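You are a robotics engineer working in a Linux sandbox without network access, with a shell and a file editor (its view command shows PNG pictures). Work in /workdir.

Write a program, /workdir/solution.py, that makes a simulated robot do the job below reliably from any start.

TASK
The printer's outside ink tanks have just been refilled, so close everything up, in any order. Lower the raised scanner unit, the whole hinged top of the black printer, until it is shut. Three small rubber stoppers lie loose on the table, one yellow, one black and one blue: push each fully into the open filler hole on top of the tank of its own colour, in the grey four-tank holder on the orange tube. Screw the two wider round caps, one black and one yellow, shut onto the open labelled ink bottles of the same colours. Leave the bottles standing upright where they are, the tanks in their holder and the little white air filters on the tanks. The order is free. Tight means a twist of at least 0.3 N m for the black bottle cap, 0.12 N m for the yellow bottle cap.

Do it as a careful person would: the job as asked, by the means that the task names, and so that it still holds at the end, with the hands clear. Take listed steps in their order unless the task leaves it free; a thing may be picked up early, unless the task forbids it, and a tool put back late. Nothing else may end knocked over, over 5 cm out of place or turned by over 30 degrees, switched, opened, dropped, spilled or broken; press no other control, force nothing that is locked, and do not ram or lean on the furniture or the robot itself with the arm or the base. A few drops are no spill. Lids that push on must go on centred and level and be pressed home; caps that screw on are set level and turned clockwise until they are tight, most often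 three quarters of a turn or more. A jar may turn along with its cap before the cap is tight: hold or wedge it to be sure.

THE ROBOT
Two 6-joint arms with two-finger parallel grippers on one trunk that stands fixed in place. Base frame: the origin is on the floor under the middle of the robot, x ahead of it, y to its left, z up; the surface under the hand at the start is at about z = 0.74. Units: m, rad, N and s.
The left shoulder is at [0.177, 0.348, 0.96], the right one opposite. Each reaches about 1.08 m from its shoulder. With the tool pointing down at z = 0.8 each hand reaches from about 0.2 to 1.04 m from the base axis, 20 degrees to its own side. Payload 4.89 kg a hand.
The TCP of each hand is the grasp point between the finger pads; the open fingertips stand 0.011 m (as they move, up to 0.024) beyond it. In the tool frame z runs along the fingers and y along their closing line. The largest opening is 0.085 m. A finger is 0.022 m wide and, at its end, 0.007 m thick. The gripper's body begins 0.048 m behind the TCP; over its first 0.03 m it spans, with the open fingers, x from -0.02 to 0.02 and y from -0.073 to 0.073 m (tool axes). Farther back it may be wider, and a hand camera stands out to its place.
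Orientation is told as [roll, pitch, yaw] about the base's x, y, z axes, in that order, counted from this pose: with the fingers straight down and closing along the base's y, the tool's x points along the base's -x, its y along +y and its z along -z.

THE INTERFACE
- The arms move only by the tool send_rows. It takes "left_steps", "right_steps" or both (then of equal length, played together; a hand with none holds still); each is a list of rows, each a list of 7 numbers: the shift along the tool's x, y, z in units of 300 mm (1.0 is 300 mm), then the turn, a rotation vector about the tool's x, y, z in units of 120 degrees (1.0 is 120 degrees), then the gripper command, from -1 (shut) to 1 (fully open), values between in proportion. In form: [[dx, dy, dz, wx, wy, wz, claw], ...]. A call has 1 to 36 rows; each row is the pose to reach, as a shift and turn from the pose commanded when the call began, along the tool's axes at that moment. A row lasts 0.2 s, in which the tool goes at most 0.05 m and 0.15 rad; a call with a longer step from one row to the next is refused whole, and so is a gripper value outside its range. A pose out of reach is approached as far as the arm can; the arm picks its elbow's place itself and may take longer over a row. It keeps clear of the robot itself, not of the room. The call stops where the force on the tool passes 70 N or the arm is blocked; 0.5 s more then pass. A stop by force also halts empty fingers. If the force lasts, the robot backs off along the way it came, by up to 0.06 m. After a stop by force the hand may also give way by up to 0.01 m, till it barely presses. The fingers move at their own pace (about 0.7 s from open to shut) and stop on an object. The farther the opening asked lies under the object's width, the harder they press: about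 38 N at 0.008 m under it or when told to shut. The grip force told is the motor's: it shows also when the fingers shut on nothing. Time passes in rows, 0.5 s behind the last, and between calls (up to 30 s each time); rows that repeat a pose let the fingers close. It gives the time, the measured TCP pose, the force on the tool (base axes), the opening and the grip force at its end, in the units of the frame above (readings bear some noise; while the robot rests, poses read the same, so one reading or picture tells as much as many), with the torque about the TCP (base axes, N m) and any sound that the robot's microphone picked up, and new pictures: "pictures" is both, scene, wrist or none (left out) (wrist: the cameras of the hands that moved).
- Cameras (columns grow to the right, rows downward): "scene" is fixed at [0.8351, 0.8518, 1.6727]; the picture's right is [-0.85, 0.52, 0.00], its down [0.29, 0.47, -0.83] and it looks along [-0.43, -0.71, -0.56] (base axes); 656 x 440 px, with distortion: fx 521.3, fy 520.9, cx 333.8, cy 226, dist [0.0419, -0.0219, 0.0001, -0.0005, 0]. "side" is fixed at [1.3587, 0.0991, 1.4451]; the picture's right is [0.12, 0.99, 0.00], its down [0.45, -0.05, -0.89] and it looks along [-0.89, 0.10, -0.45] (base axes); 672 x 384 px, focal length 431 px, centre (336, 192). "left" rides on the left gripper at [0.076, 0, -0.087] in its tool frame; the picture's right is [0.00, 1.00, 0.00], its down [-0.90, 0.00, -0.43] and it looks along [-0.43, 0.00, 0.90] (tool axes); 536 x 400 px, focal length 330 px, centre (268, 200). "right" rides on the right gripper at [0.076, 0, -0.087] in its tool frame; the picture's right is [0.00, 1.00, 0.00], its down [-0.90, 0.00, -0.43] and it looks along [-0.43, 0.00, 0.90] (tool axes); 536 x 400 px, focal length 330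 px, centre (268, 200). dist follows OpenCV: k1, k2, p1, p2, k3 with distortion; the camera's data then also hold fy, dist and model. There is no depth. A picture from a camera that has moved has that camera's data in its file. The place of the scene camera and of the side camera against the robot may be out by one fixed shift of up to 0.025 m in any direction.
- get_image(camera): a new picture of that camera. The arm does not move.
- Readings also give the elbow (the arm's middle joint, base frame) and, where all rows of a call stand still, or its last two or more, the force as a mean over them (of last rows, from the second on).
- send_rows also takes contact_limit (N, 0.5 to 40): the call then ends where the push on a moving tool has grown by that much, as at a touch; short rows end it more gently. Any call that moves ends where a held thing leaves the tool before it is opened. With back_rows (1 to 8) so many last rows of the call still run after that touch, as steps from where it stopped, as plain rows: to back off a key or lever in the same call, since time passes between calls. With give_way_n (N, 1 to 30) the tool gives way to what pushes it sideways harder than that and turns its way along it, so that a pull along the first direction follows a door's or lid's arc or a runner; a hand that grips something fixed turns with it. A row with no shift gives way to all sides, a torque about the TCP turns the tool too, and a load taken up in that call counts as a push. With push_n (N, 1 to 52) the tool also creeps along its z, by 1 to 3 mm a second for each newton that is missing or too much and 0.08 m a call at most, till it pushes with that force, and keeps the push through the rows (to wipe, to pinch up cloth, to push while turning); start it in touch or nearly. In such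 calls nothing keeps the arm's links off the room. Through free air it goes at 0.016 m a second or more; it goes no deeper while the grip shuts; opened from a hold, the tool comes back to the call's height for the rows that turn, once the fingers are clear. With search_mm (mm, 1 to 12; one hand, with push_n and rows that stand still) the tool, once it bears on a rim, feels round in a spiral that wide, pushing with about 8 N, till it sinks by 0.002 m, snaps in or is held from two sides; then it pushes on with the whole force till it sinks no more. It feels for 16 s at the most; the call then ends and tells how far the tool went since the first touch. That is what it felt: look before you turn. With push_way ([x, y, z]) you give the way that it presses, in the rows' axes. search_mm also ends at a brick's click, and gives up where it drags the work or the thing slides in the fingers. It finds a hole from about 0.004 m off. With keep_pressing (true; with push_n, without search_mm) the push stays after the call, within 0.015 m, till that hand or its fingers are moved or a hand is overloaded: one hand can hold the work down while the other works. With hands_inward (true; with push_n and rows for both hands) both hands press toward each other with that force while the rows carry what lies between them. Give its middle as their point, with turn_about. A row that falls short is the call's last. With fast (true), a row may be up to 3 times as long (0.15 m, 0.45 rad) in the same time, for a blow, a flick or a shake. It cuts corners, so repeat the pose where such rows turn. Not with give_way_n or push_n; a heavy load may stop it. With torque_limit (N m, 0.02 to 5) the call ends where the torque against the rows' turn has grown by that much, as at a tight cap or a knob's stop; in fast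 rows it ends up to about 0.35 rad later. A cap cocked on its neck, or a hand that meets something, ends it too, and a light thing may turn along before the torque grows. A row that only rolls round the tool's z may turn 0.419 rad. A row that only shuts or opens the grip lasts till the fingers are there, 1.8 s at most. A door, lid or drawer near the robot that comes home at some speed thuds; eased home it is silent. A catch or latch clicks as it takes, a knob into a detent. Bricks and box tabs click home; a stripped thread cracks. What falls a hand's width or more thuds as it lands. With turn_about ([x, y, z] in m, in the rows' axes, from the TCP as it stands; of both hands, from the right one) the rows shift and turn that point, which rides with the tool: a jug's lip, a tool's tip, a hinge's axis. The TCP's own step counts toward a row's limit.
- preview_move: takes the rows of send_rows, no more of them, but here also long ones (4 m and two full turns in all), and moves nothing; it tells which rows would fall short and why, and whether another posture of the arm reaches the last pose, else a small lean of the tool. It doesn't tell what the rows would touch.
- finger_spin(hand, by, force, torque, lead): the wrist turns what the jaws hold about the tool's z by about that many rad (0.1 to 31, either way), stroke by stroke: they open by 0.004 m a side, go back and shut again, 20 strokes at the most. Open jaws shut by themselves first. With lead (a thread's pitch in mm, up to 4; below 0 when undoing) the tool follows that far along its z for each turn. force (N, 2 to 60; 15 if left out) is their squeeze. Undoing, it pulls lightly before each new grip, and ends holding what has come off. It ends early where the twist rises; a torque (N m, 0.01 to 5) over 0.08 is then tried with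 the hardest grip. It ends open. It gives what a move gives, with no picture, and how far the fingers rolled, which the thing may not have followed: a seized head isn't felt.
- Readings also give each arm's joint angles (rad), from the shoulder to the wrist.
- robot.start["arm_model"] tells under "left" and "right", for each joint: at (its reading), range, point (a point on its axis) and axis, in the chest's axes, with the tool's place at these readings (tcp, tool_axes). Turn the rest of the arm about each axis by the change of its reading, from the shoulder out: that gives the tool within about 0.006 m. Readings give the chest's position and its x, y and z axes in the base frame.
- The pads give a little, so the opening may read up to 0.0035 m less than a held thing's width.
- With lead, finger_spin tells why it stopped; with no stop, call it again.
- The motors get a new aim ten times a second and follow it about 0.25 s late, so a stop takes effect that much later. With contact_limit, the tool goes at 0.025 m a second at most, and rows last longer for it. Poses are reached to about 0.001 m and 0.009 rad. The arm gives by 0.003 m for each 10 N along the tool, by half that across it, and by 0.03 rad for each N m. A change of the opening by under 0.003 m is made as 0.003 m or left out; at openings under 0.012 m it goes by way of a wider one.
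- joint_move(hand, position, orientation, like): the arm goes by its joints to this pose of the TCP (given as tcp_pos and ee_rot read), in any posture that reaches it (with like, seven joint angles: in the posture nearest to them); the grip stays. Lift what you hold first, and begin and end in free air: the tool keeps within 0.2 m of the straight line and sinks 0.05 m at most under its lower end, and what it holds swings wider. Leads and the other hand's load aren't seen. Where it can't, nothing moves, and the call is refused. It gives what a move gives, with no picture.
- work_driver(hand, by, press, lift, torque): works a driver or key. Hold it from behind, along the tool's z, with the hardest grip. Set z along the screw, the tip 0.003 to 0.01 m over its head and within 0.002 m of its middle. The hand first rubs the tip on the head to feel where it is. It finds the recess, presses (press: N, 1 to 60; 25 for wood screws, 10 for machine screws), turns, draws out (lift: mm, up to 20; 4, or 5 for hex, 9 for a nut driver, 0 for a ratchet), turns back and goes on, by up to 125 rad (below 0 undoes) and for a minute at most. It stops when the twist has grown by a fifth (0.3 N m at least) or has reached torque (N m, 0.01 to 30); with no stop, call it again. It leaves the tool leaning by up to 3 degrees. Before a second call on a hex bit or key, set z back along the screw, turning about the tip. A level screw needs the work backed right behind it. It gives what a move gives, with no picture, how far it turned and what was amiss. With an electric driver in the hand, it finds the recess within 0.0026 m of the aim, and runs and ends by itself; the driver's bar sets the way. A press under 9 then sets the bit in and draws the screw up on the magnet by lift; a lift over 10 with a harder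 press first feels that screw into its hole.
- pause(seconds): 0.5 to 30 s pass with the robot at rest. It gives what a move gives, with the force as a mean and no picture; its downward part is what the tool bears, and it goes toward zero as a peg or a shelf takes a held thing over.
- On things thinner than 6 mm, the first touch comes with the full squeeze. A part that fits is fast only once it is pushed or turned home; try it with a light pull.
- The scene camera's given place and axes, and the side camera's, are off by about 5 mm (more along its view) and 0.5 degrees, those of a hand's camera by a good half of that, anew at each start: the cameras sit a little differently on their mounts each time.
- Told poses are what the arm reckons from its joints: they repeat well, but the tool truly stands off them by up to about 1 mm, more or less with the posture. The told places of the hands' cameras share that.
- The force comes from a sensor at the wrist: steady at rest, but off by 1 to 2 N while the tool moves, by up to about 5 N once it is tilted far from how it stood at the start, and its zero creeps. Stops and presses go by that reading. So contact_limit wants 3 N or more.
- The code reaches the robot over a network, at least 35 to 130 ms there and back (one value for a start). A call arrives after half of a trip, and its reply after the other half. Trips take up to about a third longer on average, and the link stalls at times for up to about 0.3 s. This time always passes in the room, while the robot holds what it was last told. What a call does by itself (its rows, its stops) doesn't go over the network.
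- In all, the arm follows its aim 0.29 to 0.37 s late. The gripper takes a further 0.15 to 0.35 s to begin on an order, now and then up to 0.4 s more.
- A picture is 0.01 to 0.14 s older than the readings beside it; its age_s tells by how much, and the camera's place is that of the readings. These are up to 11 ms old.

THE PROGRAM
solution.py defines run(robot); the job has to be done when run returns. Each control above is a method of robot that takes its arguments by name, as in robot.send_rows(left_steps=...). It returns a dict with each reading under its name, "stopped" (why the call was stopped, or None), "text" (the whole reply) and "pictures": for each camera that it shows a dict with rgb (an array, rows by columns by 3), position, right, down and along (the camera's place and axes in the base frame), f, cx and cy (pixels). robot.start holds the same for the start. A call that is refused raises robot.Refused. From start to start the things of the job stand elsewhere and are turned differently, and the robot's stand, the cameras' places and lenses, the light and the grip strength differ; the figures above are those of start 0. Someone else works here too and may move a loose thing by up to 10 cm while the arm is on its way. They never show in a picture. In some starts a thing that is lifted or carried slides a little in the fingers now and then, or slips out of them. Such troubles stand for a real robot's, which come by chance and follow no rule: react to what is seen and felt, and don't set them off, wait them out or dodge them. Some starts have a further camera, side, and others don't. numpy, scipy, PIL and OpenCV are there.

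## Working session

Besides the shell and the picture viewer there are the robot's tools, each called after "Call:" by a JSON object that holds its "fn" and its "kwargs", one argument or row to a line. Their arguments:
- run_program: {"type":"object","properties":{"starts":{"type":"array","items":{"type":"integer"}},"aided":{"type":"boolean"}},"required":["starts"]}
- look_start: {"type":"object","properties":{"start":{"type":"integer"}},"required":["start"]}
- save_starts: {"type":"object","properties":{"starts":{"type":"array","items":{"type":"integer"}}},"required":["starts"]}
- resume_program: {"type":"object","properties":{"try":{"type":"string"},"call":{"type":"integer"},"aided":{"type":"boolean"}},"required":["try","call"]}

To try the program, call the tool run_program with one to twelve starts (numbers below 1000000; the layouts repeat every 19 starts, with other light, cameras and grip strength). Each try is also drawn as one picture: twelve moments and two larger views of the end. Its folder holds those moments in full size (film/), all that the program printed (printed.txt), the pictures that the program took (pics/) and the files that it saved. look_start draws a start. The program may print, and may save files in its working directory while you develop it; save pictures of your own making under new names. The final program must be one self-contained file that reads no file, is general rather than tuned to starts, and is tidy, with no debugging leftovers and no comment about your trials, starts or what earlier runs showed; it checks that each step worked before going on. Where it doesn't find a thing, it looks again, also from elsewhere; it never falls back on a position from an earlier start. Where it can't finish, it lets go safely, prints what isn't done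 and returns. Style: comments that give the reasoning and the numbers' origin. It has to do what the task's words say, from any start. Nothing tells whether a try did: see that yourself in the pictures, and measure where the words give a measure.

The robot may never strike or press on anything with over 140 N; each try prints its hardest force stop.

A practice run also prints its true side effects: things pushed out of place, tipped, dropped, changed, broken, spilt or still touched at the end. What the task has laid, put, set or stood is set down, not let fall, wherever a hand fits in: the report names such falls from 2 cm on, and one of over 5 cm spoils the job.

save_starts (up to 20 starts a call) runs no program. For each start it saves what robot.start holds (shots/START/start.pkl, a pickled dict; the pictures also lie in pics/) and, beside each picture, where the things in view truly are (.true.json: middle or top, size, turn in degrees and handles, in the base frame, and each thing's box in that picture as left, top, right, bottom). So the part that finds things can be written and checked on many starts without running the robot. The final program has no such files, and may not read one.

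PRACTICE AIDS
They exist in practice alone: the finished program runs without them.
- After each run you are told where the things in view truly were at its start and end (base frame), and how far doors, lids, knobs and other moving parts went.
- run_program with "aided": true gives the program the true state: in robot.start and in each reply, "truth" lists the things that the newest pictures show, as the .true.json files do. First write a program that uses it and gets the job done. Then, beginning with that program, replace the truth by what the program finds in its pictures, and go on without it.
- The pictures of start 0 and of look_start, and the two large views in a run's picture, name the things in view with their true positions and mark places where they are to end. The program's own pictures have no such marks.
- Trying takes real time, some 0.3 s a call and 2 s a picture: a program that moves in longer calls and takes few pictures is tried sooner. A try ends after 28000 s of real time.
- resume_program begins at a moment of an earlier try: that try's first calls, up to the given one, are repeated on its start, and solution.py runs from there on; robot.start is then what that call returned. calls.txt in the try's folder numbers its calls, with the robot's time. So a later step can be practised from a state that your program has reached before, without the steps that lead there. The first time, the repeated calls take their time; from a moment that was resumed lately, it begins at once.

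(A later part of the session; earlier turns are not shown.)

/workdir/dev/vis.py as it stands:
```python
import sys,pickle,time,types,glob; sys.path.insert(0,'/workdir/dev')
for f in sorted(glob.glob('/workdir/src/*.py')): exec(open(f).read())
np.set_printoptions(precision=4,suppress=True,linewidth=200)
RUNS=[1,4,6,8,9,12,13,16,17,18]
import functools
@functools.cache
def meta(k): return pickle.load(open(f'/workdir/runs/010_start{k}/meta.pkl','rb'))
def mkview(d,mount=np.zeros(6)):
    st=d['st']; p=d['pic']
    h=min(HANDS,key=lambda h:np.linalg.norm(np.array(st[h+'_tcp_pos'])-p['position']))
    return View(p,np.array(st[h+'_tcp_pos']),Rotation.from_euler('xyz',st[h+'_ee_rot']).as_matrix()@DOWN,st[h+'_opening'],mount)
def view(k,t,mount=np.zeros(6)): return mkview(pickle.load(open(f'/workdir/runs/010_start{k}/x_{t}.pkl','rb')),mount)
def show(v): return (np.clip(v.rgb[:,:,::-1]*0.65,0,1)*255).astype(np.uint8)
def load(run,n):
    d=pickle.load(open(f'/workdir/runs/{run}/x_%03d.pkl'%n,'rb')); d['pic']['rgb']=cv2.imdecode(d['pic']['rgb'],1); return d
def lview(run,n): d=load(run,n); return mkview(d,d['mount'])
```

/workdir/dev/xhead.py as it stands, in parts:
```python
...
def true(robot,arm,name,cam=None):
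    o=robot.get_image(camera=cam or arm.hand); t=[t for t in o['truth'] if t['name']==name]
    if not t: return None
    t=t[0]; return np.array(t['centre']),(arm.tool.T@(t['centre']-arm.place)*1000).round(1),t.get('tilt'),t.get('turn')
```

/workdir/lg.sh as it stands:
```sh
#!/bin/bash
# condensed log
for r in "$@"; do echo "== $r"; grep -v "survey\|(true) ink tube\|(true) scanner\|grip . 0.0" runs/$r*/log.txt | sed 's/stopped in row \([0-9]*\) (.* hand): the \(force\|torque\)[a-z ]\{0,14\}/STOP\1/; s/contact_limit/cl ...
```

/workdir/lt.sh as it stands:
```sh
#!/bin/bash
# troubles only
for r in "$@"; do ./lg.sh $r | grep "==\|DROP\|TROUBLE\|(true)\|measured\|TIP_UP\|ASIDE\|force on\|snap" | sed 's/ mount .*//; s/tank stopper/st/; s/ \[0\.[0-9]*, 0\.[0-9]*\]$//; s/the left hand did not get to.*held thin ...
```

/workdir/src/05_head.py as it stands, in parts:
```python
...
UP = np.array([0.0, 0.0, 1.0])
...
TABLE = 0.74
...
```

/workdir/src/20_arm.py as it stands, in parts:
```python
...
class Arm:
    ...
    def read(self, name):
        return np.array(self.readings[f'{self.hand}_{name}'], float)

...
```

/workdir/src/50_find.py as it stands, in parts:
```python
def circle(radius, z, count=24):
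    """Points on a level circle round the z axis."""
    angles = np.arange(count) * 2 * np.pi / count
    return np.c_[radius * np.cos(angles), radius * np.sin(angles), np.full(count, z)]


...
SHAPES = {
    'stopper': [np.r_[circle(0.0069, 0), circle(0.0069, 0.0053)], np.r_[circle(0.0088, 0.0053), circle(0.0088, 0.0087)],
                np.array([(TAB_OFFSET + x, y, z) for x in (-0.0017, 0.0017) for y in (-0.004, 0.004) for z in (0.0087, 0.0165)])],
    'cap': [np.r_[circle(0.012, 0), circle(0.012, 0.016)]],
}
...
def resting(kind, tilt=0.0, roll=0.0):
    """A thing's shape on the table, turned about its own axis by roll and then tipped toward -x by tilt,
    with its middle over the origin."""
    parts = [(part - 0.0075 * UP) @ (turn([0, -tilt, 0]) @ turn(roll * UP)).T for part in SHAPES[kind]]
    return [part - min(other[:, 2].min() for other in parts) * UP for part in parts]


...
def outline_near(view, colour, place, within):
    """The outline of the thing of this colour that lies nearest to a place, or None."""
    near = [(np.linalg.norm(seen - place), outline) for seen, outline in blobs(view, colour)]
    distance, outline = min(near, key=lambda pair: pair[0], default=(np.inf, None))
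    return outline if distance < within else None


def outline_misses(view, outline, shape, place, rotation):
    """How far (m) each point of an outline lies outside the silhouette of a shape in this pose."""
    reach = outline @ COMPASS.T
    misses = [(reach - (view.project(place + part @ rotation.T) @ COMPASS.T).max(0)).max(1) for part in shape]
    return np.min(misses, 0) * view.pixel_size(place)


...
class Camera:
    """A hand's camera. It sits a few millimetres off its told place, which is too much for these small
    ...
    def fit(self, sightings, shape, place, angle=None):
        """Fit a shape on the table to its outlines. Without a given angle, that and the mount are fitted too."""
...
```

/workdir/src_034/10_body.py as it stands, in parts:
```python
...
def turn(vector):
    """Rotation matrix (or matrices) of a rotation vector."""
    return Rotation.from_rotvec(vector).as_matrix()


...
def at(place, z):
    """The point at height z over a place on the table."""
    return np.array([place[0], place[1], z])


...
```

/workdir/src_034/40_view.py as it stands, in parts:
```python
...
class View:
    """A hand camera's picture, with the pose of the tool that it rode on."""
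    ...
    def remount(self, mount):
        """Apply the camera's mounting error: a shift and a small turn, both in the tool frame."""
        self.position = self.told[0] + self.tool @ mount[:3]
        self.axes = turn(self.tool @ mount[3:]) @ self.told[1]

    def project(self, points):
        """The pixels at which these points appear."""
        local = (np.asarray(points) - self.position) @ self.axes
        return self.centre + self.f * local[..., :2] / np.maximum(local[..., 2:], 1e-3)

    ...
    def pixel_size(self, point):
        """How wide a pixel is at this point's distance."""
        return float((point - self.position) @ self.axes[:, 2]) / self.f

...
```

```bash
cd /workdir && ./lt.sh 038 2>&1 | grep -E "start41|start42" | cut -c1-200 | sed 's/runs.038_//' | head -120
```

```text
start41/log.txt: 37.2 #24 measured left cyan stopper [0.2802, -0.0503] err [0.2, -0.3] angle -48 tilt 0
start41/log.txt: 53.8 #37 DROP at row 8 of 12 [ 0.4834 -0.055 0.8931]
start41/log.txt: 58.7 #39 TROUBLE slip
start41/log.txt: 62.5 #42 (true) cyan st [0.463, -0.081, 0.749] tilt 11
start41/log.txt: 130.6 #77 measured left black stopper [0.3403, -0.1103] err [0.3, -0.3] angle -139 tilt 0
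start41/log.txt: 147.2 #89 DROP at row 1 of 10 [ 0.3369 -0.1133 0.88 ]
start41/log.txt: 150.8 #91 TROUBLE slip
start41/log.txt: 154.4 #94 (true) black st [0.347, -0.091, 0.749] tilt 50
start41/log.txt: 217.8 #129 measured left yellow stopper [0.3202, 0.0195] err [0.2, -0.5] angle 122 tilt 0
start41/log.txt: 237.1 #142 DROP at row 1 of 11 [0.3178 0.0233 0.88 ]
start41/log.txt: 240.0 #144 TROUBLE slip
start41/log.txt: 243.4 #147 (true) yellow st [0.256, 0.104, 0.749] tilt 50
start41/log.txt: 288.4 #174 TROUBLE the cyan stopper is not to be seen
start41/log.txt: 368.8 #218 measured left black stopper [0.3467, -0.0911] err [-0.3, -0.1] angle 172 tilt 50
start41/log.txt: 368.8 #218 TIP_UP left black stopper
start41/log.txt: 391.2 #225 TROUBLE slip
start41/log.txt: 397.3 #228 (true) black st [0.305, -0.123, 0.745] tilt 145
start41/log.txt: 469.0 #269 measured left yellow stopper [0.2572, 0.1027] err [1.2, -1.3] angle 150 tilt 0
start41/log.txt: 494.2 #280 TROUBLE the fingers did not get hold of the yellow stopper
start41/log.txt: 543.4 #310 TROUBLE the cyan stopper is not to be seen
start41/log.txt: 623.6 #354 measured left black stopper [0.3058, -0.1233] err [0.8, -0.3] angle 23 tilt 145
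start41/log.txt: 623.6 #354 TIP_UP left black stopper
start41/log.txt: 662.2 #367 (true) black st [0.32, -0.028, 0.749] tilt 50
start41/log.txt: 687.7 #383 TROUBLE the black stopper is not where it was seen
start41/log.txt: 764.3 #427 measured left yellow stopper [0.2571, 0.1028] err [1.1, -1.2] angle 160 tilt 0
start41/log.txt: 784.0 #435 TROUBLE the yellow stopper is no longer where it was
start41/log.txt: 831.9 #465 TROUBLE the cyan stopper is not to be seen
start41/log.txt: 910.9 #509 measured left black stopper [0.3203, -0.0274] err [0.3, 0.6] angle 88 tilt 50
start41/log.txt: 910.9 #509 TIP_UP left black stopper
start41/log.txt: 953.7 #523 (true) black st [0.318, 0.002, 0.748] tilt 0
start41/log.txt: 968.0 #533 measured left black stopper [0.3183, 0.0014] err [0.3, -0.6] angle 90 tilt 0
start41/log.txt: 999.5 #546 DROP at row 13 of 22 [ 0.4094 -0.0353 0.89 ]
start41/log.txt:1004.7 #548 TROUBLE slip
start41/log.txt:1008.5 #551 (true) black st [0.118, -0.013, 0.149] tilt 99
start41/log.txt:1079.3 #592 measured left yellow stopper [0.2571, 0.1028] err [1.1, -1.2] angle 158 tilt 0
start41/log.txt:1104.1 #603 TROUBLE the fingers did not get hold of the yellow stopper
start41/log.txt:1153.0 #633 TROUBLE the cyan stopper is not to be seen
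start41/log.txt:1234.1 #678 TROUBLE the black stopper is not where it was seen
start41/log.txt:1310.0 #722 measured left yellow stopper [0.2567, 0.1028] err [1.7, -1.2] angle 160 tilt 0
start41/log.txt:1339.1 #734 TROUBLE the fingers did not get hold of the yellow stopper
start41/log.txt:1389.3 #764 TROUBLE the cyan stopper is not to be seen
start41/log.txt:1452.1 #796 TROUBLE the left hand did not get to [0.47 0.59 0.9 ]: STOP12assed its limit at 111 N (the readings are
start41/log.txt:1458.0 #800 (true) spray bottle trigger [0.499, 0.585, 0.965] tilt None None
start41/log.txt:1526.2 #839 measured left yellow stopper [0.2566, 0.1029] err [1.6, -1.1] angle 160 tilt 0
start41/log.txt:1543.9 #845 MOVE_ASIDE yellow stopper left
start41/log.txt:1564.1 #857 (true) yellow st [0.33, 0.006, 0.749] tilt 50
start41/log.txt:1578.6 #867 measured left yellow stopper [0.3313, 0.0048] err [1.3, -1.2] angle 129 tilt 0
start41/log.txt:1608.4 #879 TROUBLE the fingers did not get hold of the yellow stopper
start42/log.txt: 39.0 #24 measured left cyan stopper [0.28, -0.0497] err [-0.0, 0.3] angle -47 tilt 0
start42/log.txt: 55.7 #37 DROP at row 2 of 12 [ 0.3526 -0.0484 0.8819]
start42/log.txt: 58.7 #39 TROUBLE slip
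start42/log.txt: 62.4 #42 (true) cyan st [0.536, -0.169, 0.749] tilt 50
start42/log.txt: 128.8 #77 measured left black stopper [0.3399, -0.1098] err [-0.1, 0.2] angle -130 tilt 0
start42/log.txt: 145.9 #89 DROP at row 1 of 10 [ 0.337 -0.1133 0.88 ]
start42/log.txt: 148.8 #91 TROUBLE slip
start42/log.txt: 152.4 #94 (true) black st [0.132, -0.217, 0.009] tilt 50 [-0.006, 0.024]
start42/log.txt: 216.4 #129 measured left yellow stopper [0.3199, 0.0198] err [-0.1, -0.2] angle 132 tilt 0
start42/log.txt: 236.2 #142 DROP at row 3 of 11 [0.3562 0.0156 0.8843]
start42/log.txt: 239.9 #144 TROUBLE slip
start42/log.txt: 243.3 #147 (true) yellow st [0.224, 0.126, 0.749] tilt 99
start42/log.txt: 288.4 #174 TROUBLE the cyan stopper is not to be seen
start42/log.txt: 370.6 #219 TROUBLE what was taken for the black stopper has another shape
start42/log.txt: 453.3 #263 measured left yellow stopper [0.2252, 0.1262] err [1.2, 0.2] angle -18 tilt 90
start42/log.txt: 453.3 #263 TIP_UP left yellow stopper
start42/log.txt: 490.8 #276 (true) yellow st [0.321, -0.006, 0.749] tilt 50
start42/log.txt: 505.3 #286 measured left yellow stopper [0.3211, -0.0062] err [0.1, -0.2] angle -108 tilt 50
start42/log.txt: 505.3 #286 TIP_UP left yellow stopper
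start42/log.txt: 538.6 #298 (true) yellow st [0.321, -0.006, 0.748] tilt 0
start42/log.txt: 553.1 #308 measured left yellow stopper [0.3215, -0.0061] err [0.5, -0.1] angle 82 tilt 0
start42/log.txt: 579.5 #320 DROP at row 7 of 11 [ 0.4355 -0.0033 0.8929]
start42/log.txt: 583.5 #322 TROUBLE slip
start42/log.txt: 587.2 #325 (true) yellow st [0.37, 0.071, 0.749] tilt 50
start42/log.txt: 632.1 #352 TROUBLE the cyan stopper is not to be seen
start42/log.txt: 713.5 #397 TROUBLE the black stopper is not where it was seen
start42/log.txt: 789.8 #441 measured left yellow stopper [0.37, 0.0708] err [0.0, -0.2] angle -17 tilt 50
start42/log.txt: 789.8 #441 TIP_UP left yellow stopper
start42/log.txt: 823.1 #454 (true) yellow st [0.326, -0.001, 0.749] tilt 50
start42/log.txt: 837.4 #464 measured left yellow stopper [0.3257, -0.001] err [-0.3, -0.0] angle 169 tilt 50
start42/log.txt: 837.4 #464 TIP_UP left yellow stopper
start42/log.txt: 874.9 #477 (true) yellow st [0.322, -0.007, 0.748] tilt 0
start42/log.txt: 889.2 #487 measured left yellow stopper [0.3222, -0.0065] err [0.2, 0.5] angle -179 tilt 0
start42/log.txt: 918.9 #501 (true) yellow st [0.458, -0.006, 0.871] tilt 0
start42/log.txt: 921.9 #503 l {'push_n': 15} [ 0.4546 -0.0044 0.8497] yaw 0.79 F [-1.8 0.8 15. ] Tz 0.0 op 0.004 heard: snap
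start42/log.txt: 930.3 #509 TROUBLE the cyan stopper is not to be seen
start42/log.txt: 933.0 #511 (true) yellow st [0.459, -0.008, 0.825] tilt 0
start42/log.txt: 986.5 #540 TROUBLE the left hand did not get to [0.49 0.521 0.9 ]: None
start42/log.txt: 989.8 #541 TROUBLE the left hand did not get to [0.33 0.13 1.24]: None
start42/log.txt: 989.8 #541 TROUBLE the left hand cannot get to [0.33 0.13 1.24]
start42/log.txt: 989.8 #541 TROUBLE the left hand cannot get to [0.33 0.13 1.24]
start42/log.txt: 989.8 #541 TROUBLE the left hand cannot get to [0.33 0.13 1.24]
```

```bash
cd /workdir && cat dev/v17.py | head -30; grep -n "fit 6\|fit 5\|fit 4" runs/038_start41/log.txt | head -60
```

```text
exec(open('/workdir/dev/vis.py').read())
ims=[]
for run in sorted(glob.glob('/workdir/runs/037_*')+glob.glob('/workdir/runs/032_*')):
    run=run.split('/')[-1]
    ns=sorted(int(f[-7:-4]) for f in glob.glob(f'/workdir/runs/{run}/x_*'))[:4]
    vs=[lview(run,n) for n in ns]
    b=bare_spots(vs)
    im=show(vs[0])
    for p in vs[0].project(np.c_[b,np.full(len(b),TABLE)]): cv2.circle(im,tuple(p.astype(int)),1,(0,0,255),-1)
    print(run,len(b)); ims.append(cv2.resize(im[:260],(402,195)))
ims+=[0*ims[0]]*(-len(ims)%4)
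cv2.imwrite('/workdir/v/a.png',np.vstack([np.hstack(ims[i:i+4]) for i in range(0,len(ims),4)]))
3:  37.2 #24   fit 6 cost 3.62 miss 0.13 shift [0.1, 1.6] angle -48
58: 368.8 #218   fit 6 cost 7.41 miss 0.55 shift [-0.3, -1.1] angle 10
59: 368.8 #218   fit 6 cost 7.53 miss 0.63 shift [0.3, -1.4] angle 160
60: 368.8 #218   fit 6 cost 9.63 miss 1.03 shift [0.6, -1.2] angle 168
61: 368.8 #218   fit 6 cost 10.08 miss 1.24 shift [1.6, -0.1] angle -129
62: 368.8 #218   fit 6 cost 9.29 miss 0.78 shift [1.1, -1.2] angle -178
63: 368.8 #218   fit 6 cost 8.64 miss 0.60 shift [0.7, -1.0] angle -176
64: 368.8 #218   fit 6 cost 7.82 miss 0.82 shift [0.8, -0.9] angle -171
65: 368.8 #218   fit 6 cost 6.87 miss 0.59 shift [0.5, -1.2] angle 172
66: 368.8 #218   fit 6 cost 7.81 miss 0.77 shift [0.6, -1.6] angle 157
67: 368.8 #218   fit 6 cost 8.68 miss 0.80 shift [0.7, -1.5] angle 160
68: 368.8 #218   fit 6 cost 9.03 miss 0.86 shift [0.8, -1.5] angle 159
85: 469.0 #269   fit 6 cost 7.55 miss 0.66 shift [0.1, -1.7] angle 150
86: 469.0 #269   fit 6 cost 8.29 miss 0.70 shift [-0.3, -1.2] angle -52
87: 469.0 #269   fit 6 cost 9.19 miss 0.94 shift [-0.4, -0.6] angle -70
88: 469.0 #269   fit 6 cost 8.96 miss 0.93 shift [-1.7, -0.9] angle -7
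89: 469.0 #269   fit 6 cost 8.54 miss 0.75 shift [-1.3, -1.0] angle -20
90: 469.0 #269   fit 6 cost 7.95 miss 0.72 shift [-1.0, -1.0] angle -27
91: 469.0 #269   fit 6 cost 7.76 miss 0.73 shift [-0.6, -1.0] angle -41
92: 469.0 #269   fit 6 cost 8.06 miss 0.78 shift [-0.3, -0.8] angle -60
93: 469.0 #269   fit 6 cost 9.69 miss 0.98 shift [-0.1, -0.5] angle -80
94: 469.0 #269   fit 6 cost 9.63 miss 1.00 shift [0.6, -0.0] angle -122
95: 469.0 #269   fit 6 cost 9.26 miss 0.85 shift [0.8, -0.2] angle -127
116: 623.6 #354   fit 6 cost 5.97 miss 0.38 shift [1.6, -1.5] angle 10
117: 623.6 #354   fit 6 cost 3.00 miss 0.22 shift [1.1, -1.6] angle 23
118: 623.6 #354   fit 6 cost 8.86 miss 0.79 shift [0.7, -1.9] angle 20
119: 623.6 #354   fit 6 cost 10.12 miss 0.85 shift [2.1, 0.3] angle -111
120: 623.6 #354   fit 6 cost 10.39 miss 0.81 shift [1.0, -0.1] angle -63
121: 623.6 #354   fit 6 cost 10.79 miss 0.97 shift [0.8, -2.4] angle 40
122: 623.6 #354   fit 6 cost 10.29 miss 0.98 shift [0.9, -2.6] angle 49
123: 623.6 #354   fit 6 cost 10.07 miss 0.95 shift [0.5, -2.1] angle 29
124: 623.6 #354   fit 6 cost 10.71 miss 0.98 shift [0.7, -0.3] angle -39
125: 623.6 #354   fit 6 cost 10.43 miss 0.99 shift [0.6, -0.3] angle -38
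126: 623.6 #354   fit 6 cost 10.47 miss 1.09 shift [3.3, -2.1] angle 158
144: 764.3 #427   fit 6 cost 7.40 miss 0.63 shift [0.1, -1.9] angle 160
145: 764.3 #427   fit 6 cost 7.99 miss 0.68 shift [-0.4, -1.3] angle -52
146: 764.3 #427   fit 6 cost 8.96 miss 0.86 shift [-0.6, -0.4] angle -70
147: 764.3 #427   fit 6 cost 9.04 miss 0.99 shift [-1.7, -1.0] angle -10
148: 764.3 #427   fit 6 cost 8.67 miss 0.89 shift [-1.6, -1.2] angle -10
149: 764.3 #427   fit 6 cost 8.07 miss 0.66 shift [-1.1, -1.1] angle -28
150: 764.3 #427   fit 6 cost 7.89 miss 0.65 shift [-0.7, -1.1] angle -42
151: 764.3 #427   fit 6 cost 7.97 miss 0.78 shift [-0.4, -0.9] angle -61
152: 764.3 #427   fit 6 cost 9.26 miss 1.00 shift [-0.3, -0.8] angle -67
153: 764.3 #427   fit 6 cost 9.38 miss 0.92 shift [-0.4, -0.6] angle -67
154: 764.3 #427   fit 6 cost 9.25 miss 0.84 shift [-0.5, -0.5] angle -67
173: 910.9 #509   fit 6 cost 7.86 miss 0.57 shift [0.8, -0.2] angle -111
174: 910.9 #509   fit 6 cost 7.27 miss 0.61 shift [0.9, -1.0] angle 95
175: 910.9 #509   fit 6 cost 8.88 miss 0.82 shift [0.6, -1.4] angle 98
176: 910.9 #509   fit 6 cost 9.18 miss 1.03 shift [-0.2, -2.1] angle 43
177: 910.9 #509   fit 6 cost 8.57 miss 0.95 shift [1.7, -2.2] angle 134
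178: 910.9 #509   fit 6 cost 8.32 miss 0.85 shift [1.6, -1.9] angle 128
179: 910.9 #509   fit 6 cost 7.43 miss 0.75 shift [1.3, -1.3] angle 108
180: 910.9 #509   fit 6 cost 6.01 miss 0.55 shift [0.7, -1.0] angle 88
181: 910.9 #509   fit 6 cost 7.21 miss 0.77 shift [0.2, -1.3] angle 70
182: 910.9 #509   fit 6 cost 8.09 miss 0.75 shift [0.3, -1.5] angle 72
183: 910.9 #509   fit 6 cost 9.05 miss 1.04 shift [0.0, -2.0] angle 52
194: 968.0 #533   fit 6 cost 2.94 miss 0.18 shift [-1.7, -8.6] angle 90
195: 968.0 #533   fit 6 cost 6.09 miss 0.54 shift [-1.3, -8.8] angle 152
196: 968.0 #533   fit 6 cost 9.55 miss 0.85 shift [-1.1, -7.9] angle -129
197: 968.0 #533   fit 6 cost 8.35 miss 0.77 shift [-2.2, -7.4] angle -59
```

```bash
cd /workdir && cat > dev/v18.py <<'E'
exec(open('/workdir/dev/vis.py').read())
import re,os
S=[]
for lg in sorted(glob.glob('/workdir/runs/03*/log.txt')):
    run=lg.split('/')[-2]
    ns=sorted(int(f.split('_')[-1][:-4]) for f in glob.glob(f'/workdir/runs/{run}/x_*.pkl'))
    L=open(lg).read().split('\n')
    for i,l in enumerate(L):
        m=re.match(r'\s*\S+ #(\d+) measured (\w+) (\w+) stopper \[(\S+), (\S+)\]',l)
        if not m: continue
        n=int(m[1]); col=m[3]; p=np.array([float(m[4]),float(m[5])])
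        k=re.search(r'fit (\d+)',L[i-1]); 
        if not k or int(k[1])<5: continue
        use=[x for x in ns if x<=n][-6:]
        if len(use)<6 or use[-1]!=n: continue
        d=load(run,n); t=[t for t in d['truth'] if t['name']==f'{col} tank stopper']
        if not t: continue
        S.append(dict(run=run,use=use,col=col,p=p,t=t[0],mount=d['mount'],said=l.split('angle')[1].split('mount')[0]))
import collections
print(collections.Counter((s['t']['tilt'],s['col']) for s in S))
pickle.dump(S,open('/workdir/dev/rests.pkl','wb'))
for s in S:
    if s['t']['tilt']: print(s['run'],s['use'],s['col'],s['t']['tilt'],s['t']['yaw'],s['t']['centre'],s['t']['foot_top_z'],s['said'])
E
python dev/v18.py
```

```text
Counter({(0, 'cyan'): 24, (50, 'yellow'): 11, (0, 'yellow'): 11, (0, 'black'): 6, (50, 'cyan'): 3, (50, 'black'): 3, (99, 'cyan'): 2, (145, 'yellow'): 1, (145, 'black'): 1, (99, 'yellow'): 1})
034_start27 [413, 415, 417, 419, 421, 424] cyan 99 -70.0 [0.358, 0.043, 0.749] [0.734, 0.763]  -151 tilt 90 
034_start27 [437, 439, 441, 443, 445, 447] cyan 99 -127.0 [0.363, -0.062, 0.749] [0.734, 0.763]  151 tilt 90 
034_start27 [460, 462, 464, 466, 468, 470] cyan 50 31.0 [0.301, -0.007, 0.749] [0.733, 0.764]  -91 tilt 50 
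034_start27 [520, 522, 524, 526, 528, 530] yellow 50 -88.0 [0.421, -0.069, 0.749] [0.734, 0.764]  -22 tilt 50 
034_start27 [602, 604, 606, 608, 610, 612] cyan 50 144.0 [0.465, -0.075, 0.749] [0.734, 0.764]  29 tilt 50 
038_start39 [153, 157, 159, 161, 163, 165] cyan 50 154.0 [0.518, -0.18, 0.749] [0.734, 0.764]  -70 tilt 50 
038_start39 [403, 405, 407, 409, 411, 413] yellow 50 -27.0 [0.337, -0.082, 0.749] [0.733, 0.764]  34 tilt 50 
038_start40 [389, 391, 393, 395, 397, 399] black 50 -159.0 [0.356, -0.131, 0.749] [0.735, 0.762]  11 tilt 50 
038_start40 [723, 725, 727, 729, 731, 733] yellow 145 26.0 [0.434, -0.151, 0.745] [0.731, 0.76]  -25 tilt 145 
038_start41 [208, 210, 212, 214, 216, 218] black 50 50.0 [0.347, -0.091, 0.749] [0.733, 0.764]  172 tilt 50 
038_start41 [259, 261, 263, 265, 267, 269] yellow 50 -128.0 [0.256, 0.104, 0.749] [0.735, 0.762]  150 tilt 0 
038_start41 [344, 346, 348, 350, 352, 354] black 145 149.0 [0.305, -0.123, 0.745] [0.731, 0.76]  23 tilt 145 
038_start41 [417, 419, 421, 423, 425, 427] yellow 50 -128.0 [0.256, 0.104, 0.749] [0.735, 0.762]  160 tilt 0 
038_start41 [499, 501, 503, 505, 507, 509] black 50 -33.0 [0.32, -0.028, 0.749] [0.733, 0.764]  88 tilt 50 
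038_start41 [582, 584, 586, 588, 590, 592] yellow 50 -128.0 [0.256, 0.104, 0.749] [0.735, 0.762]  158 tilt 0 
038_start41 [712, 714, 716, 718, 720, 722] yellow 50 -128.0 [0.255, 0.104, 0.749] [0.735, 0.762]  160 tilt 0 
038_start41 [829, 831, 833, 835, 837, 839] yellow 50 -128.0 [0.255, 0.104, 0.749] [0.735, 0.762]  160 tilt 0 
038_start41 [857, 859, 861, 863, 865, 867] yellow 50 -75.0 [0.33, 0.006, 0.749] [0.734, 0.764]  129 tilt 0 
038_start42 [253, 255, 257, 259, 261, 263] yellow 99 -107.0 [0.224, 0.126, 0.749] [0.735, 0.762]  -18 tilt 90 
038_start42 [276, 278, 280, 282, 284, 286] yellow 50 -165.0 [0.321, -0.006, 0.749] [0.733, 0.764]  -108 tilt 50 
038_start42 [431, 433, 435, 437, 439, 441] yellow 50 26.0 [0.37, 0.071, 0.749] [0.734, 0.764]  -17 tilt 50 
038_start42 [454, 456, 458, 460, 462, 464] yellow 50 -146.0 [0.326, -0.001, 0.749] [0.734, 0.764]  169 tilt 50 
```

```bash
cd /workdir && cat > dev/v19.py <<'E'
exec(open('/workdir/dev/vis.py').read())
S=pickle.load(open('/workdir/dev/rests.pkl','rb'))
keep=[s for s in S if s['t']['tilt']]+[s for s in S if not s['t']['tilt']][::5]
for s in keep:
    vs=[lview(s['run'],n) for n in s['use']]
    for v in vs: v.remount(s['mount'])
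    si=[(v,outline_near(v,s['col'],np.array(s['t']['centre'][:2]),0.02)) for v in vs]
    s['si']=[(v,o) for v,o in si if o is not None]
    for v,_ in s['si']:
        v.crop=None
        u,w=v.project(np.array(s['t']['centre'])).astype(int); v.crop=(u,w,cv2.copyMakeBorder(show(v),30,30,30,30,0)[w:w+60,u:u+60].copy())
        v.rgb=v.tints=v.clear=None
    s['si']=[(v.__dict__,o) for v,o in s['si']]
pickle.dump(keep,open('/workdir/dev/rests2.pkl','wb')); print(len(keep))
E
python dev/v19.py
cat > dev/v20.py <<'E'
exec(open('/workdir/dev/vis.py').read())
S=pickle.load(open('/workdir/dev/rests2.pkl','rb'))
def V(d): v=View.__new__(View); v.__dict__=d; return v
for s in S: s['si']=[(V(d),o) for d,o in s['si']]
def shape(p):
    r0,r1,z1,z2,rf,z3,tx,tw,th,off=p/1000
    return [np.r_[circle(r0,0),circle(r1,z1),circle(r1,z2)],np.r_[circle(rf,z2),circle(rf,z3)],
      np.array([(off+x,y,z) for x in (-tx,tx) for y in (-tw,tw) for z in (z3,th)])]
def rest(sh,tilt,roll):
    parts=[(part-0.0075*UP)@(turn([0,-tilt,0])@turn(roll*UP)).T for part in sh]
    lo=min(o[:,2].min() for o in parts)
    return [p-lo*UP for p in parts]
def miss(s,sh,x):
    r=rest(sh,np.radians(s['t']['tilt']),x[3]); pt=at(x[:2],TABLE+x[5])
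    return [outline_misses(v,o,r,pt,turn(x[2]*UP))-x[4]*v.pixel_size(pt) for v,o in s['si']]
def res(s,sh,x): return np.concatenate([np.sign(p)*np.sqrt(np.log1p((p/0.0004)**2)*2/len(p)) for p in miss(s,sh,x)]+[[x[4]/0.5,x[5]/0.0003]])
def pose(s,sh,x0=None):
    c=np.array(s['t']['centre'][:2])
    if x0 is None:
        g=[np.r_[c,a,r,0,0] for a in np.radians(np.arange(0,360,20)) for r in (np.radians(np.arange(0,360,45)) if s['t']['tilt'] else [0])]
        g=sorted(g,key=lambda x:(res(s,sh,x)**2).sum())[:4]
    else: g=[x0]
    return min((least_squares(lambda x:res(s,sh,x),x,x_scale=[1e-3,1e-3,.1,.1,.1,1e-3],max_nfev=15) for x in g),key=lambda r:r.cost)
if __name__=='__main__':
  p=np.array([4.5,6.9,3,5.3,8.8,8.7,1.7,4,16.5,4.5])
  for it in range(4):
    sh=shape(p)
    for s in S:
        r=pose(s,sh,s.get('x') if it not in (0,2) else None); s['x']=r.x; s['c']=r.cost
    print([ (s['t']['tilt'],round(s['c'],1)) for s in S])
    r=least_squares(lambda p:np.concatenate([res(s,shape(p),s['x']) for s in S]),p,max_nfev=10); p=r.x; print(p,r.cost,flush=True)
  for s in S: print(s['run'],s['use'][-1],s['col'],s['t']['tilt'],s['t']['yaw'],np.degrees(s['x'][2:4]).round(),s['x'][4].round(2),(s['x'][5]*1000).round(2),round(s['c'],1))
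  pickle.dump((p,[s['x'] for s in S]),open('/workdir/dev/rests3.pkl','wb'))
E
time OMP_NUM_THREADS=1 python dev/v20.py
```

```text
31
[(99, np.float64(3.9)), (99, np.float64(4.5)), (50, np.float64(3.9)), (50, np.float64(5.1)), (50, np.float64(4.1)), (50, np.float64(6.8)), (50, np.float64(5.1)), (50, np.float64(6.3)), (145, np.float64(7.1)), (50, np.float64(4.7)), (50, np.float64(5.2)), (145, np.float64(4.6)), (50, np.float64(5.1)), (50, np.float64(4.0)), (50, np.float64(5.5)), (50, np.float64(6.2)), (50, np.float64(5.5)), (50, np.float64(7.2)), (99, np.float64(4.6)), (50, np.float64(5.2)), (50, np.float64(4.3)), (50, np.float64(4.8)), (0, np.float64(9.4)), (0, np.float64(8.6)), (0, np.float64(4.2)), (0, np.float64(8.7)), (0, np.float64(13.7)), (0, np.float64(3.6)), (0, np.float64(4.3)), (0, np.float64(3.8)), (0, np.float64(4.8))]
[ 4.8266  6.7083  2.236   5.1304  8.6463  8.992   1.6092  3.9206 16.3689  4.6447] 166.83643995201498
[(99, np.float64(2.8)), (99, np.float64(3.6)), (50, np.float64(3.5)), (50, np.float64(4.7)), (50, np.float64(3.7)), (50, np.float64(6.8)), (50, np.float64(4.7)), (50, np.float64(5.7)), (145, np.float64(6.8)), (50, np.float64(4.1)), (50, np.float64(4.8)), (145, np.float64(4.0)), (50, np.float64(4.8)), (50, np.float64(3.4)), (50, np.float64(5.1)), (50, np.float64(4.9)), (50, np.float64(5.2)), (50, np.float64(6.3)), (99, np.float64(4.0)), (50, np.float64(5.0)), (50, np.float64(4.0)), (50, np.float64(4.3)), (0, np.float64(9.5)), (0, np.float64(8.7)), (0, np.float64(4.3)), (0, np.float64(8.6)), (0, np.float64(13.7)), (0, np.float64(3.6)), (0, np.float64(4.2)), (0, np.float64(3.7)), (0, np.float64(4.8))]
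[ 4.9213  6.9137  2.3751  5.1231  8.5715  9.0783  1.5265  3.8734 16.2874  4.7841] 160.88056075459423
[(99, np.float64(2.5)), (99, np.float64(3.4)), (50, np.float64(3.4)), (50, np.float64(4.4)), (50, np.float64(3.5)), (50, np.float64(6.7)), (50, np.float64(4.4)), (50, np.float64(5.4)), (145, np.float64(6.8)), (50, np.float64(3.9)), (50, np.float64(4.6)), (145, np.float64(3.8)), (50, np.float64(4.6)), (50, np.float64(3.2)), (50, np.float64(4.9)), (50, np.float64(5.8)), (50, np.float64(6.0)), (50, np.float64(6.5)), (99, np.float64(4.0)), (50, np.float64(4.9)), (50, np.float64(3.9)), (50, np.float64(4.2)), (0, np.float64(9.6)), (0, np.float64(8.8)), (0, np.float64(4.3)), (0, np.float64(8.5)), (0, np.float64(13.8)), (0, np.float64(3.7)), (0, np.float64(4.4)), (0, np.float64(3.8)), (0, np.float64(4.8))]
[ 4.9328  6.9162  2.3744  5.1293  8.5396  9.084   1.517   3.8611 16.2795  4.7956] 162.0557219923296
[(99, np.float64(2.5)), (99, np.float64(3.4)), (50, np.float64(3.4)), (50, np.float64(4.4)), (50, np.float64(3.5)), (50, np.float64(6.7)), (50, np.float64(4.4)), (50, np.float64(5.3)), (145, np.float64(6.8)), (50, np.float64(3.9)), (50, np.float64(4.6)), (145, np.float64(3.7)), (50, np.float64(4.6)), (50, np.float64(3.2)), (50, np.float64(4.8)), (50, np.float64(4.7)), (50, np.float64(4.9)), (50, np.float64(6.2)), (99, np.float64(3.9)), (50, np.float64(4.8)), (50, np.float64(3.9)), (50, np.float64(4.2)), (0, np.float64(9.6)), (0, np.float64(8.7)), (0, np.float64(4.4)), (0, np.float64(8.5)), (0, np.float64(13.8)), (0, np.float64(3.7)), (0, np.float64(4.4)), (0, np.float64(3.8)), (0, np.float64(4.8))]
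[ 4.9364  6.9227  2.3688  5.1377  8.5165  9.0864  1.5091  3.8499 16.2705  4.809 ] 158.92066281788834
034_start27 424 cyan 99 -70.0 [209. 178.] 0.18 0.02 2.5
034_start27 447 cyan 99 -127.0 [150. 180.] 0.19 0.0 3.4
034_start27 470 cyan 50 31.0 [272. 173.] 0.2 -0.15 3.4
034_start27 530 yellow 50 -88.0 [341. 169.] 0.07 -0.14 4.4
034_start27 612 cyan 50 144.0 [ 39. 159.] 0.17 -0.14 3.5
038_start39 165 cyan 50 154.0 [294. 254.] 0.12 -0.14 6.7
038_start39 413 yellow 50 -27.0 [ 29. 183.] 0.07 -0.15 4.4
038_start40 399 black 50 -159.0 [  9. 143.] 0.09 -0.11 5.3
038_start40 733 yellow 145 26.0 [129.  -6.] 0.17 0.05 6.8
038_start41 218 black 50 50.0 [172. 182.] 0.11 -0.21 3.9
038_start41 269 yellow 50 -128.0 [314. 149.] -0.06 -0.19 4.6
038_start41 354 black 145 149.0 [29. 10.] 0.19 0.02 3.7
038_start41 427 yellow 50 -128.0 [314. 149.] -0.03 -0.21 4.6
038_start41 509 black 50 -33.0 [ 90. 179.] 0.08 -0.15 3.2
038_start41 592 yellow 50 -128.0 [315. 148.] -0.03 -0.19 4.8
038_start41 722 yellow 50 -128.0 [-44. 146.] -0.0 -0.19 4.7
038_start41 839 yellow 50 -128.0 [-43. 142.] -0.05 -0.19 4.9
038_start41 867 yellow 50 -75.0 [307. 247.] 0.11 -0.08 6.2
038_start42 263 yellow 99 -107.0 [347. 164.] 0.19 -0.02 3.9
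038_start42 286 yellow 50 -165.0 [252. 179.] 0.13 -0.18 4.8
038_start42 441 yellow 50 26.0 [346. 264.] 0.17 -0.13 3.9
038_start42 464 yellow 50 -146.0 [174. 255.] 0.13 -0.16 4.2
032_start24 24 cyan 0 -90.0 [ 70406. -70085.] 0.02 -0.08 9.6
032_start30 24 cyan 0 -90.0 [-121775.  122003.] -0.04 -0.17 8.7
034_start27 552 yellow 0 -152.0 [-41372.  41432.] 0.08 -0.14 4.4
037_start34 24 cyan 0 -90.0 [ 65511. -65215.] 0.06 0.11 8.5
037_start38 24 cyan 0 -90.0 [ 4190. -4062.] 0.08 -0.13 13.8
038_start39 436 yellow 0 -135.0 [-33055.  33136.] 0.05 -0.13 3.7
038_start40 422 black 0 99.0 [ 46601. -46542.] -0.0 -0.11 4.4
038_start40 1001 black 0 -40.0 [-17632.  17908.] 0.02 -0.06 3.8
038_start42 487 yellow 0 -50.0 [-53284.  53465.] 0.09 -0.12 4.8
real	0m28.531s
user	0m28.258s
sys	0m0.050s
```

```bash
cd /workdir && cp -r src src_038 && cat > dev/v21.py <<'E'
exec(open('/workdir/dev/vis.py').read())
S=pickle.load(open('/workdir/dev/rests2.pkl','rb'))
def V(d): v=View.__new__(View); v.__dict__=d; return v
for s in S: s['si']=[(V(d),o) for d,o in s['si']]
mode=sys.argv[1]
if mode!='old':
    SHAPES['stopper'][0]=np.r_[circle(0.0049,0),circle(0.0069,0.0024),circle(0.0069,0.0053)]
if mode=='all':
    SHAPES['stopper'][1]=np.r_[circle(0.0086,0.0052),circle(0.0086,0.009)]
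    SHAPES['stopper'][2]=np.array([(0.0047+x,y,z) for x in (-0.0015,0.0015) for y in (-0.0039,0.0039) for z in (0.009,0.0163)])
R=[(0,0),(145,0),(99,180)]+[(50,r) for r in range(0,360,30)]
for s in S:
    cam=Camera(None); 
    if s['use'][-1]>24: cam.mount=s['mount']; cam.certainty=np.diag([1/0.0007]*3+[1/0.002]*3)
    F=[cam.fit(s['si'],resting('stopper',*np.radians(r)),np.array(s['t']['centre'][:2])) for r in R]
    best={}
    for r,f in zip(R,F):
        if r[0] not in best or f.cost<best[r[0]][0].cost: best[r[0]]=(f,r)
    w=min(best,key=lambda k:best[k][0].cost)
    print(s['run'],s['use'][-1],s['col'],'true',s['t']['tilt'],'->',best[w][1],'' if w==s['t']['tilt'] else 'WRONG',{k:round(float(v[0].cost),1) for k,v in best.items()},'miss %.2f'%(best[w][0].miss*1000),((best[w][0].place-s['t']['centre'][:2])*1000).round(1),flush=True)
E
export OMP_NUM_THREADS=1; (python dev/v21.py chamfer > /tmp/a.txt & python dev/v21.py all > /tmp/b.txt; wait); cat /tmp/a.txt; echo; cat /tmp/b.txt
```

```text
034_start27 424 cyan true 99 -> (99, 180)  {0: 8.1, 145: 7.4, 99: 3.2, 50: 7.8} miss 0.31 [-1.2  0. ]
034_start27 447 cyan true 99 -> (99, 180)  {0: 8.9, 145: 7.1, 99: 3.8, 50: 8.1} miss 0.33 [-1.3  0.9]
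034_start27 470 cyan true 50 -> (50, 180)  {0: 7.4, 145: 7.9, 99: 10.0, 50: 3.3} miss 0.29 [ 0.3 -0.5]
034_start27 530 yellow true 50 -> (50, 180)  {0: 7.6, 145: 7.6, 99: 9.5, 50: 4.4} miss 0.44 [ 1.2 -0.4]
034_start27 612 cyan true 50 -> (50, 150)  {0: 7.1, 145: 7.8, 99: 9.7, 50: 3.8} miss 0.35 [0.8 0.7]
038_start39 165 cyan true 50 -> (50, 240)  {0: 9.7, 145: 9.6, 99: 10.7, 50: 6.3} miss 0.36 [ 0.8 -1. ]
038_start39 413 yellow true 50 -> (50, 180)  {0: 8.0, 145: 8.4, 99: 9.8, 50: 4.2} miss 0.43 [1.  0.7]
038_start40 399 black true 50 -> (50, 150)  {0: 8.7, 145: 9.1, 99: 10.1, 50: 5.8} miss 0.39 [1.5 0.2]
038_start40 733 yellow true 145 -> (145, 0)  {0: 5.7, 145: 3.8, 99: 6.8, 50: 6.9} miss 0.38 [ 1.8 -0.6]
038_start41 218 black true 50 -> (50, 180)  {0: 7.4, 145: 7.5, 99: 9.3, 50: 3.6} miss 0.38 [-0.7 -0.1]
038_start41 269 yellow true 50 -> (50, 150)  {0: 7.7, 145: 8.0, 99: 9.3, 50: 4.1} miss 0.39 [ 1.  -1.1]
038_start41 354 black true 145 -> (145, 0)  {0: 6.0, 145: 4.2, 99: 7.9, 50: 7.5} miss 0.35 [ 1.2 -0.2]
038_start41 427 yellow true 50 -> (50, 150)  {0: 7.5, 145: 7.8, 99: 9.4, 50: 4.0} miss 0.39 [ 0.9 -1.1]
038_start41 509 black true 50 -> (50, 180)  {0: 7.2, 145: 7.4, 99: 9.5, 50: 3.3} miss 0.25 [0.3 0.9]
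038_start41 592 yellow true 50 -> (50, 150)  {0: 7.5, 145: 7.9, 99: 9.8, 50: 4.3} miss 0.37 [ 0.8 -1.1]
038_start41 722 yellow true 50 -> (50, 150)  {0: 7.6, 145: 8.0, 99: 9.3, 50: 4.2} miss 0.41 [ 1.6 -1.1]
038_start41 839 yellow true 50 -> (50, 150)  {0: 7.4, 145: 8.1, 99: 9.4, 50: 4.3} miss 0.42 [ 1.4 -1. ]
038_start41 867 yellow true 50 -> (50, 210)  {0: 6.6, 145: 8.1, 99: 8.8, 50: 4.3} miss 0.39 [ 1.3 -1. ]
038_start42 263 yellow true 99 -> (99, 180)  {0: 8.7, 145: 7.7, 99: 5.1, 50: 8.7} miss 0.51 [1.2 0.4]
038_start42 286 yellow true 50 -> (50, 180)  {0: 7.5, 145: 8.0, 99: 9.2, 50: 4.2} miss 0.39 [-0.1 -1. ]
038_start42 441 yellow true 50 -> (50, 270)  {0: 7.4, 145: 8.6, 99: 8.8, 50: 3.9} miss 0.39 [ 0.7 -0.3]
038_start42 464 yellow true 50 -> (50, 270)  {0: 6.8, 145: 8.3, 99: 8.7, 50: 4.2} miss 0.37 [-0.6 -0. ]
032_start24 24 cyan true 0 -> (0, 0)  {0: 2.7, 145: 5.2, 99: 7.1, 50: 5.5} miss 0.19 [-0.1 -0.2]
032_start30 24 cyan true 0 -> (0, 0)  {0: 3.0, 145: 5.0, 99: 6.8, 50: 5.7} miss 0.21 [ 0.5 -0.3]
034_start27 552 yellow true 0 -> (0, 0)  {0: 3.7, 145: 5.7, 99: 8.3, 50: 5.8} miss 0.23 [0.3 0.1]
037_start34 24 cyan true 0 -> (0, 0)  {0: 3.3, 145: 5.4, 99: 7.4, 50: 5.7} miss 0.18 [-0.6  0.1]
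037_start38 24 cyan true 0 -> (0, 0)  {0: 4.0, 145: 5.9, 99: 8.2, 50: 6.6} miss 0.20 [ 0.8 -0.7]
038_start39 436 yellow true 0 -> (0, 0)  {0: 3.4, 145: 5.3, 99: 7.6, 50: 5.8} miss 0.26 [0.9 0.2]
038_start40 422 black true 0 -> (0, 0)  {0: 4.1, 145: 5.6, 99: 8.4, 50: 5.9} miss 0.22 [0.4 0.2]
038_start40 1001 black true 0 -> (0, 0)  {0: 3.8, 145: 5.9, 99: 8.0, 50: 6.4} miss 0.22 [ 0.4 -0. ]
038_start42 487 yellow true 0 -> (0, 0)  {0: 4.4, 145: 5.9, 99: 8.0, 50: 6.3} miss 0.33 [0.2 0.6]

034_start27 424 cyan true 99 -> (99, 180)  {0: 7.9, 145: 7.2, 99: 2.6, 50: 7.4} miss 0.26 [-1.2  0. ]
034_start27 447 cyan true 99 -> (99, 180)  {0: 8.8, 145: 7.0, 99: 3.4, 50: 8.2} miss 0.29 [-1.4  0.9]
034_start27 470 cyan true 50 -> (50, 180)  {0: 7.3, 145: 7.5, 99: 10.0, 50: 3.0} miss 0.30 [ 0.3 -0.6]
034_start27 530 yellow true 50 -> (50, 180)  {0: 7.5, 145: 7.3, 99: 9.7, 50: 4.0} miss 0.41 [ 1.2 -0.3]
034_start27 612 cyan true 50 -> (50, 150)  {0: 7.1, 145: 7.5, 99: 9.6, 50: 3.5} miss 0.33 [0.8 0.6]
038_start39 165 cyan true 50 -> (50, 240)  {0: 9.7, 145: 9.7, 99: 10.7, 50: 6.0} miss 0.32 [ 0.8 -1.1]
038_start39 413 yellow true 50 -> (50, 180)  {0: 7.9, 145: 8.0, 99: 9.7, 50: 3.8} miss 0.38 [0.9 0.7]
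038_start40 399 black true 50 -> (50, 150)  {0: 8.6, 145: 8.7, 99: 9.9, 50: 5.2} miss 0.34 [1.5 0.2]
038_start40 733 yellow true 145 -> (145, 0)  {0: 5.5, 145: 3.4, 99: 6.7, 50: 6.5} miss 0.37 [ 1.8 -0.5]
038_start41 218 black true 50 -> (50, 180)  {0: 7.3, 145: 7.1, 99: 9.1, 50: 2.9} miss 0.26 [-0.7 -0.1]
038_start41 269 yellow true 50 -> (50, 150)  {0: 7.5, 145: 7.6, 99: 9.2, 50: 3.5} miss 0.34 [ 1.  -1.1]
038_start41 354 black true 145 -> (145, 0)  {0: 5.9, 145: 3.8, 99: 7.9, 50: 7.2} miss 0.31 [ 1.1 -0.2]
038_start41 427 yellow true 50 -> (50, 150)  {0: 7.3, 145: 7.3, 99: 9.4, 50: 3.3} miss 0.32 [ 0.9 -1.1]
038_start41 509 black true 50 -> (50, 180)  {0: 7.1, 145: 7.1, 99: 9.4, 50: 2.7} miss 0.19 [0.3 0.9]
038_start41 592 yellow true 50 -> (50, 150)  {0: 7.4, 145: 7.5, 99: 9.7, 50: 3.6} miss 0.32 [ 0.9 -1.1]
038_start41 722 yellow true 50 -> (50, 150)  {0: 7.5, 145: 7.7, 99: 9.2, 50: 3.5} miss 0.33 [ 1.6 -1.1]
038_start41 839 yellow true 50 -> (50, 150)  {0: 7.3, 145: 7.7, 99: 9.3, 50: 3.7} miss 0.36 [ 1.4 -1. ]
038_start41 867 yellow true 50 -> (50, 210)  {0: 6.5, 145: 7.8, 99: 8.9, 50: 3.8} miss 0.34 [ 1.3 -1. ]
038_start42 263 yellow true 99 -> (99, 180)  {0: 8.6, 145: 7.7, 99: 5.2, 50: 8.5} miss 0.50 [1.2 0.4]
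038_start42 286 yellow true 50 -> (50, 180)  {0: 7.4, 145: 7.9, 99: 9.1, 50: 3.8} miss 0.34 [-0.1 -0.9]
038_start42 441 yellow true 50 -> (50, 270)  {0: 7.3, 145: 8.1, 99: 8.7, 50: 3.6} miss 0.38 [ 0.7 -0.3]
038_start42 464 yellow true 50 -> (50, 270)  {0: 6.8, 145: 8.1, 99: 8.7, 50: 3.6} miss 0.34 [-0.7 -0. ]
032_start24 24 cyan true 0 -> (0, 0)  {0: 2.6, 145: 4.9, 99: 7.0, 50: 5.3} miss 0.18 [-0.1 -0.2]
032_start30 24 cyan true 0 -> (0, 0)  {0: 2.8, 145: 4.6, 99: 6.7, 50: 5.3} miss 0.18 [ 0.5 -0.3]
034_start27 552 yellow true 0 -> (0, 0)  {0: 3.7, 145: 5.6, 99: 8.1, 50: 5.7} miss 0.25 [0.3 0.1]
037_start34 24 cyan true 0 -> (0, 0)  {0: 3.2, 145: 5.2, 99: 7.4, 50: 5.5} miss 0.17 [-0.6  0. ]
037_start38 24 cyan true 0 -> (0, 0)  {0: 3.9, 145: 5.8, 99: 7.9, 50: 6.5} miss 0.20 [ 0.8 -0.7]
038_start39 436 yellow true 0 -> (0, 0)  {0: 3.3, 145: 5.1, 99: 7.5, 50: 5.7} miss 0.23 [0.9 0.2]
038_start40 422 black true 0 -> (0, 0)  {0: 3.9, 145: 5.3, 99: 8.1, 50: 5.7} miss 0.20 [0.4 0.2]
038_start40 1001 black true 0 -> (0, 0)  {0: 3.6, 145: 5.5, 99: 7.8, 50: 6.1} miss 0.22 [ 0.4 -0. ]
038_start42 487 yellow true 0 -> (0, 0)  {0: 4.3, 145: 5.8, 99: 7.9, 50: 6.1} miss 0.32 [0.2 0.6]
```

```bash
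cd /workdir && cat dev/lay.py | head -30; ls shots | head -30; python - <<'E'
import json,glob,numpy as np,collections
R=collections.defaultdict(list)
for k in range(19):
    T={}
    for f in glob.glob(f'shots/{k}/pics/*.true.json'):
        d=json.load(open(f))
        L=d if isinstance(d,list) else [v for v in d.values() if isinstance(v,list)][0]
        for t in L: T[t['name']]=t
    c=np.mean([T[f'{c} ink tank'].get('centre',T[f'{c} ink tank'].get('middle')) for c in ('cyan','yellow','black','magenta')],0)
    R['T'].append(np.r_[c,0,0,0])
    for n,t in T.items():
        p=t.get('centre') or t.get('top') or t.get('middle')
        if p: R[n].append(np.r_[np.array(p)-[c[0],c[1],0],t.get('size') or [0,0,0]])
np.set_printoptions(precision=3,suppress=True,linewidth=200)
for n,v in R.items():
    v=np.array([x[:6] for x in v if len(x)>=6]); 
    if len(v): print(n,len(v),v[:,:3].min(0),v[:,:3].max(0),v[:,3:].max(0))
E
```

```text
import pickle,json,glob,numpy as np
def layout(k):
    T={}
    for f in glob.glob(f'/workdir/shots/{k}/**/*.true.json',recursive=True):
        j=json.load(open(f)); j=j if isinstance(j,list) else j.get('things',j)
        for t in j: T[t['name']]=np.array(t['centre'])
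    return T
if __name__=='__main__':
    np.set_printoptions(precision=3,suppress=True,linewidth=200)
    for k in range(19):
        T=layout(k); c=np.round((T['cyan tank stopper'][:2]+[0.2,0.02]),3)
        s=pickle.load(open(f'shots/{k}/start.pkl','rb'))
        print(k,c,'K',T['black ink bottle'][:2]-c,'Y',T['yellow ink bottle'][:2]-c,'L',s['left_tcp_pos'],'R',s['right_tcp_pos'],s['chest position'])
    print(list(T)); print(json.dumps(s['arm_model']))
    print([k for k in s])
0
1
10
11
12
13
14
15
16
17
18
2
3
4
5
6
7
8
9Traceback (most recent call last):
  File "<stdin>", line 9, in <module>
KeyError: 'magenta ink tank'
```

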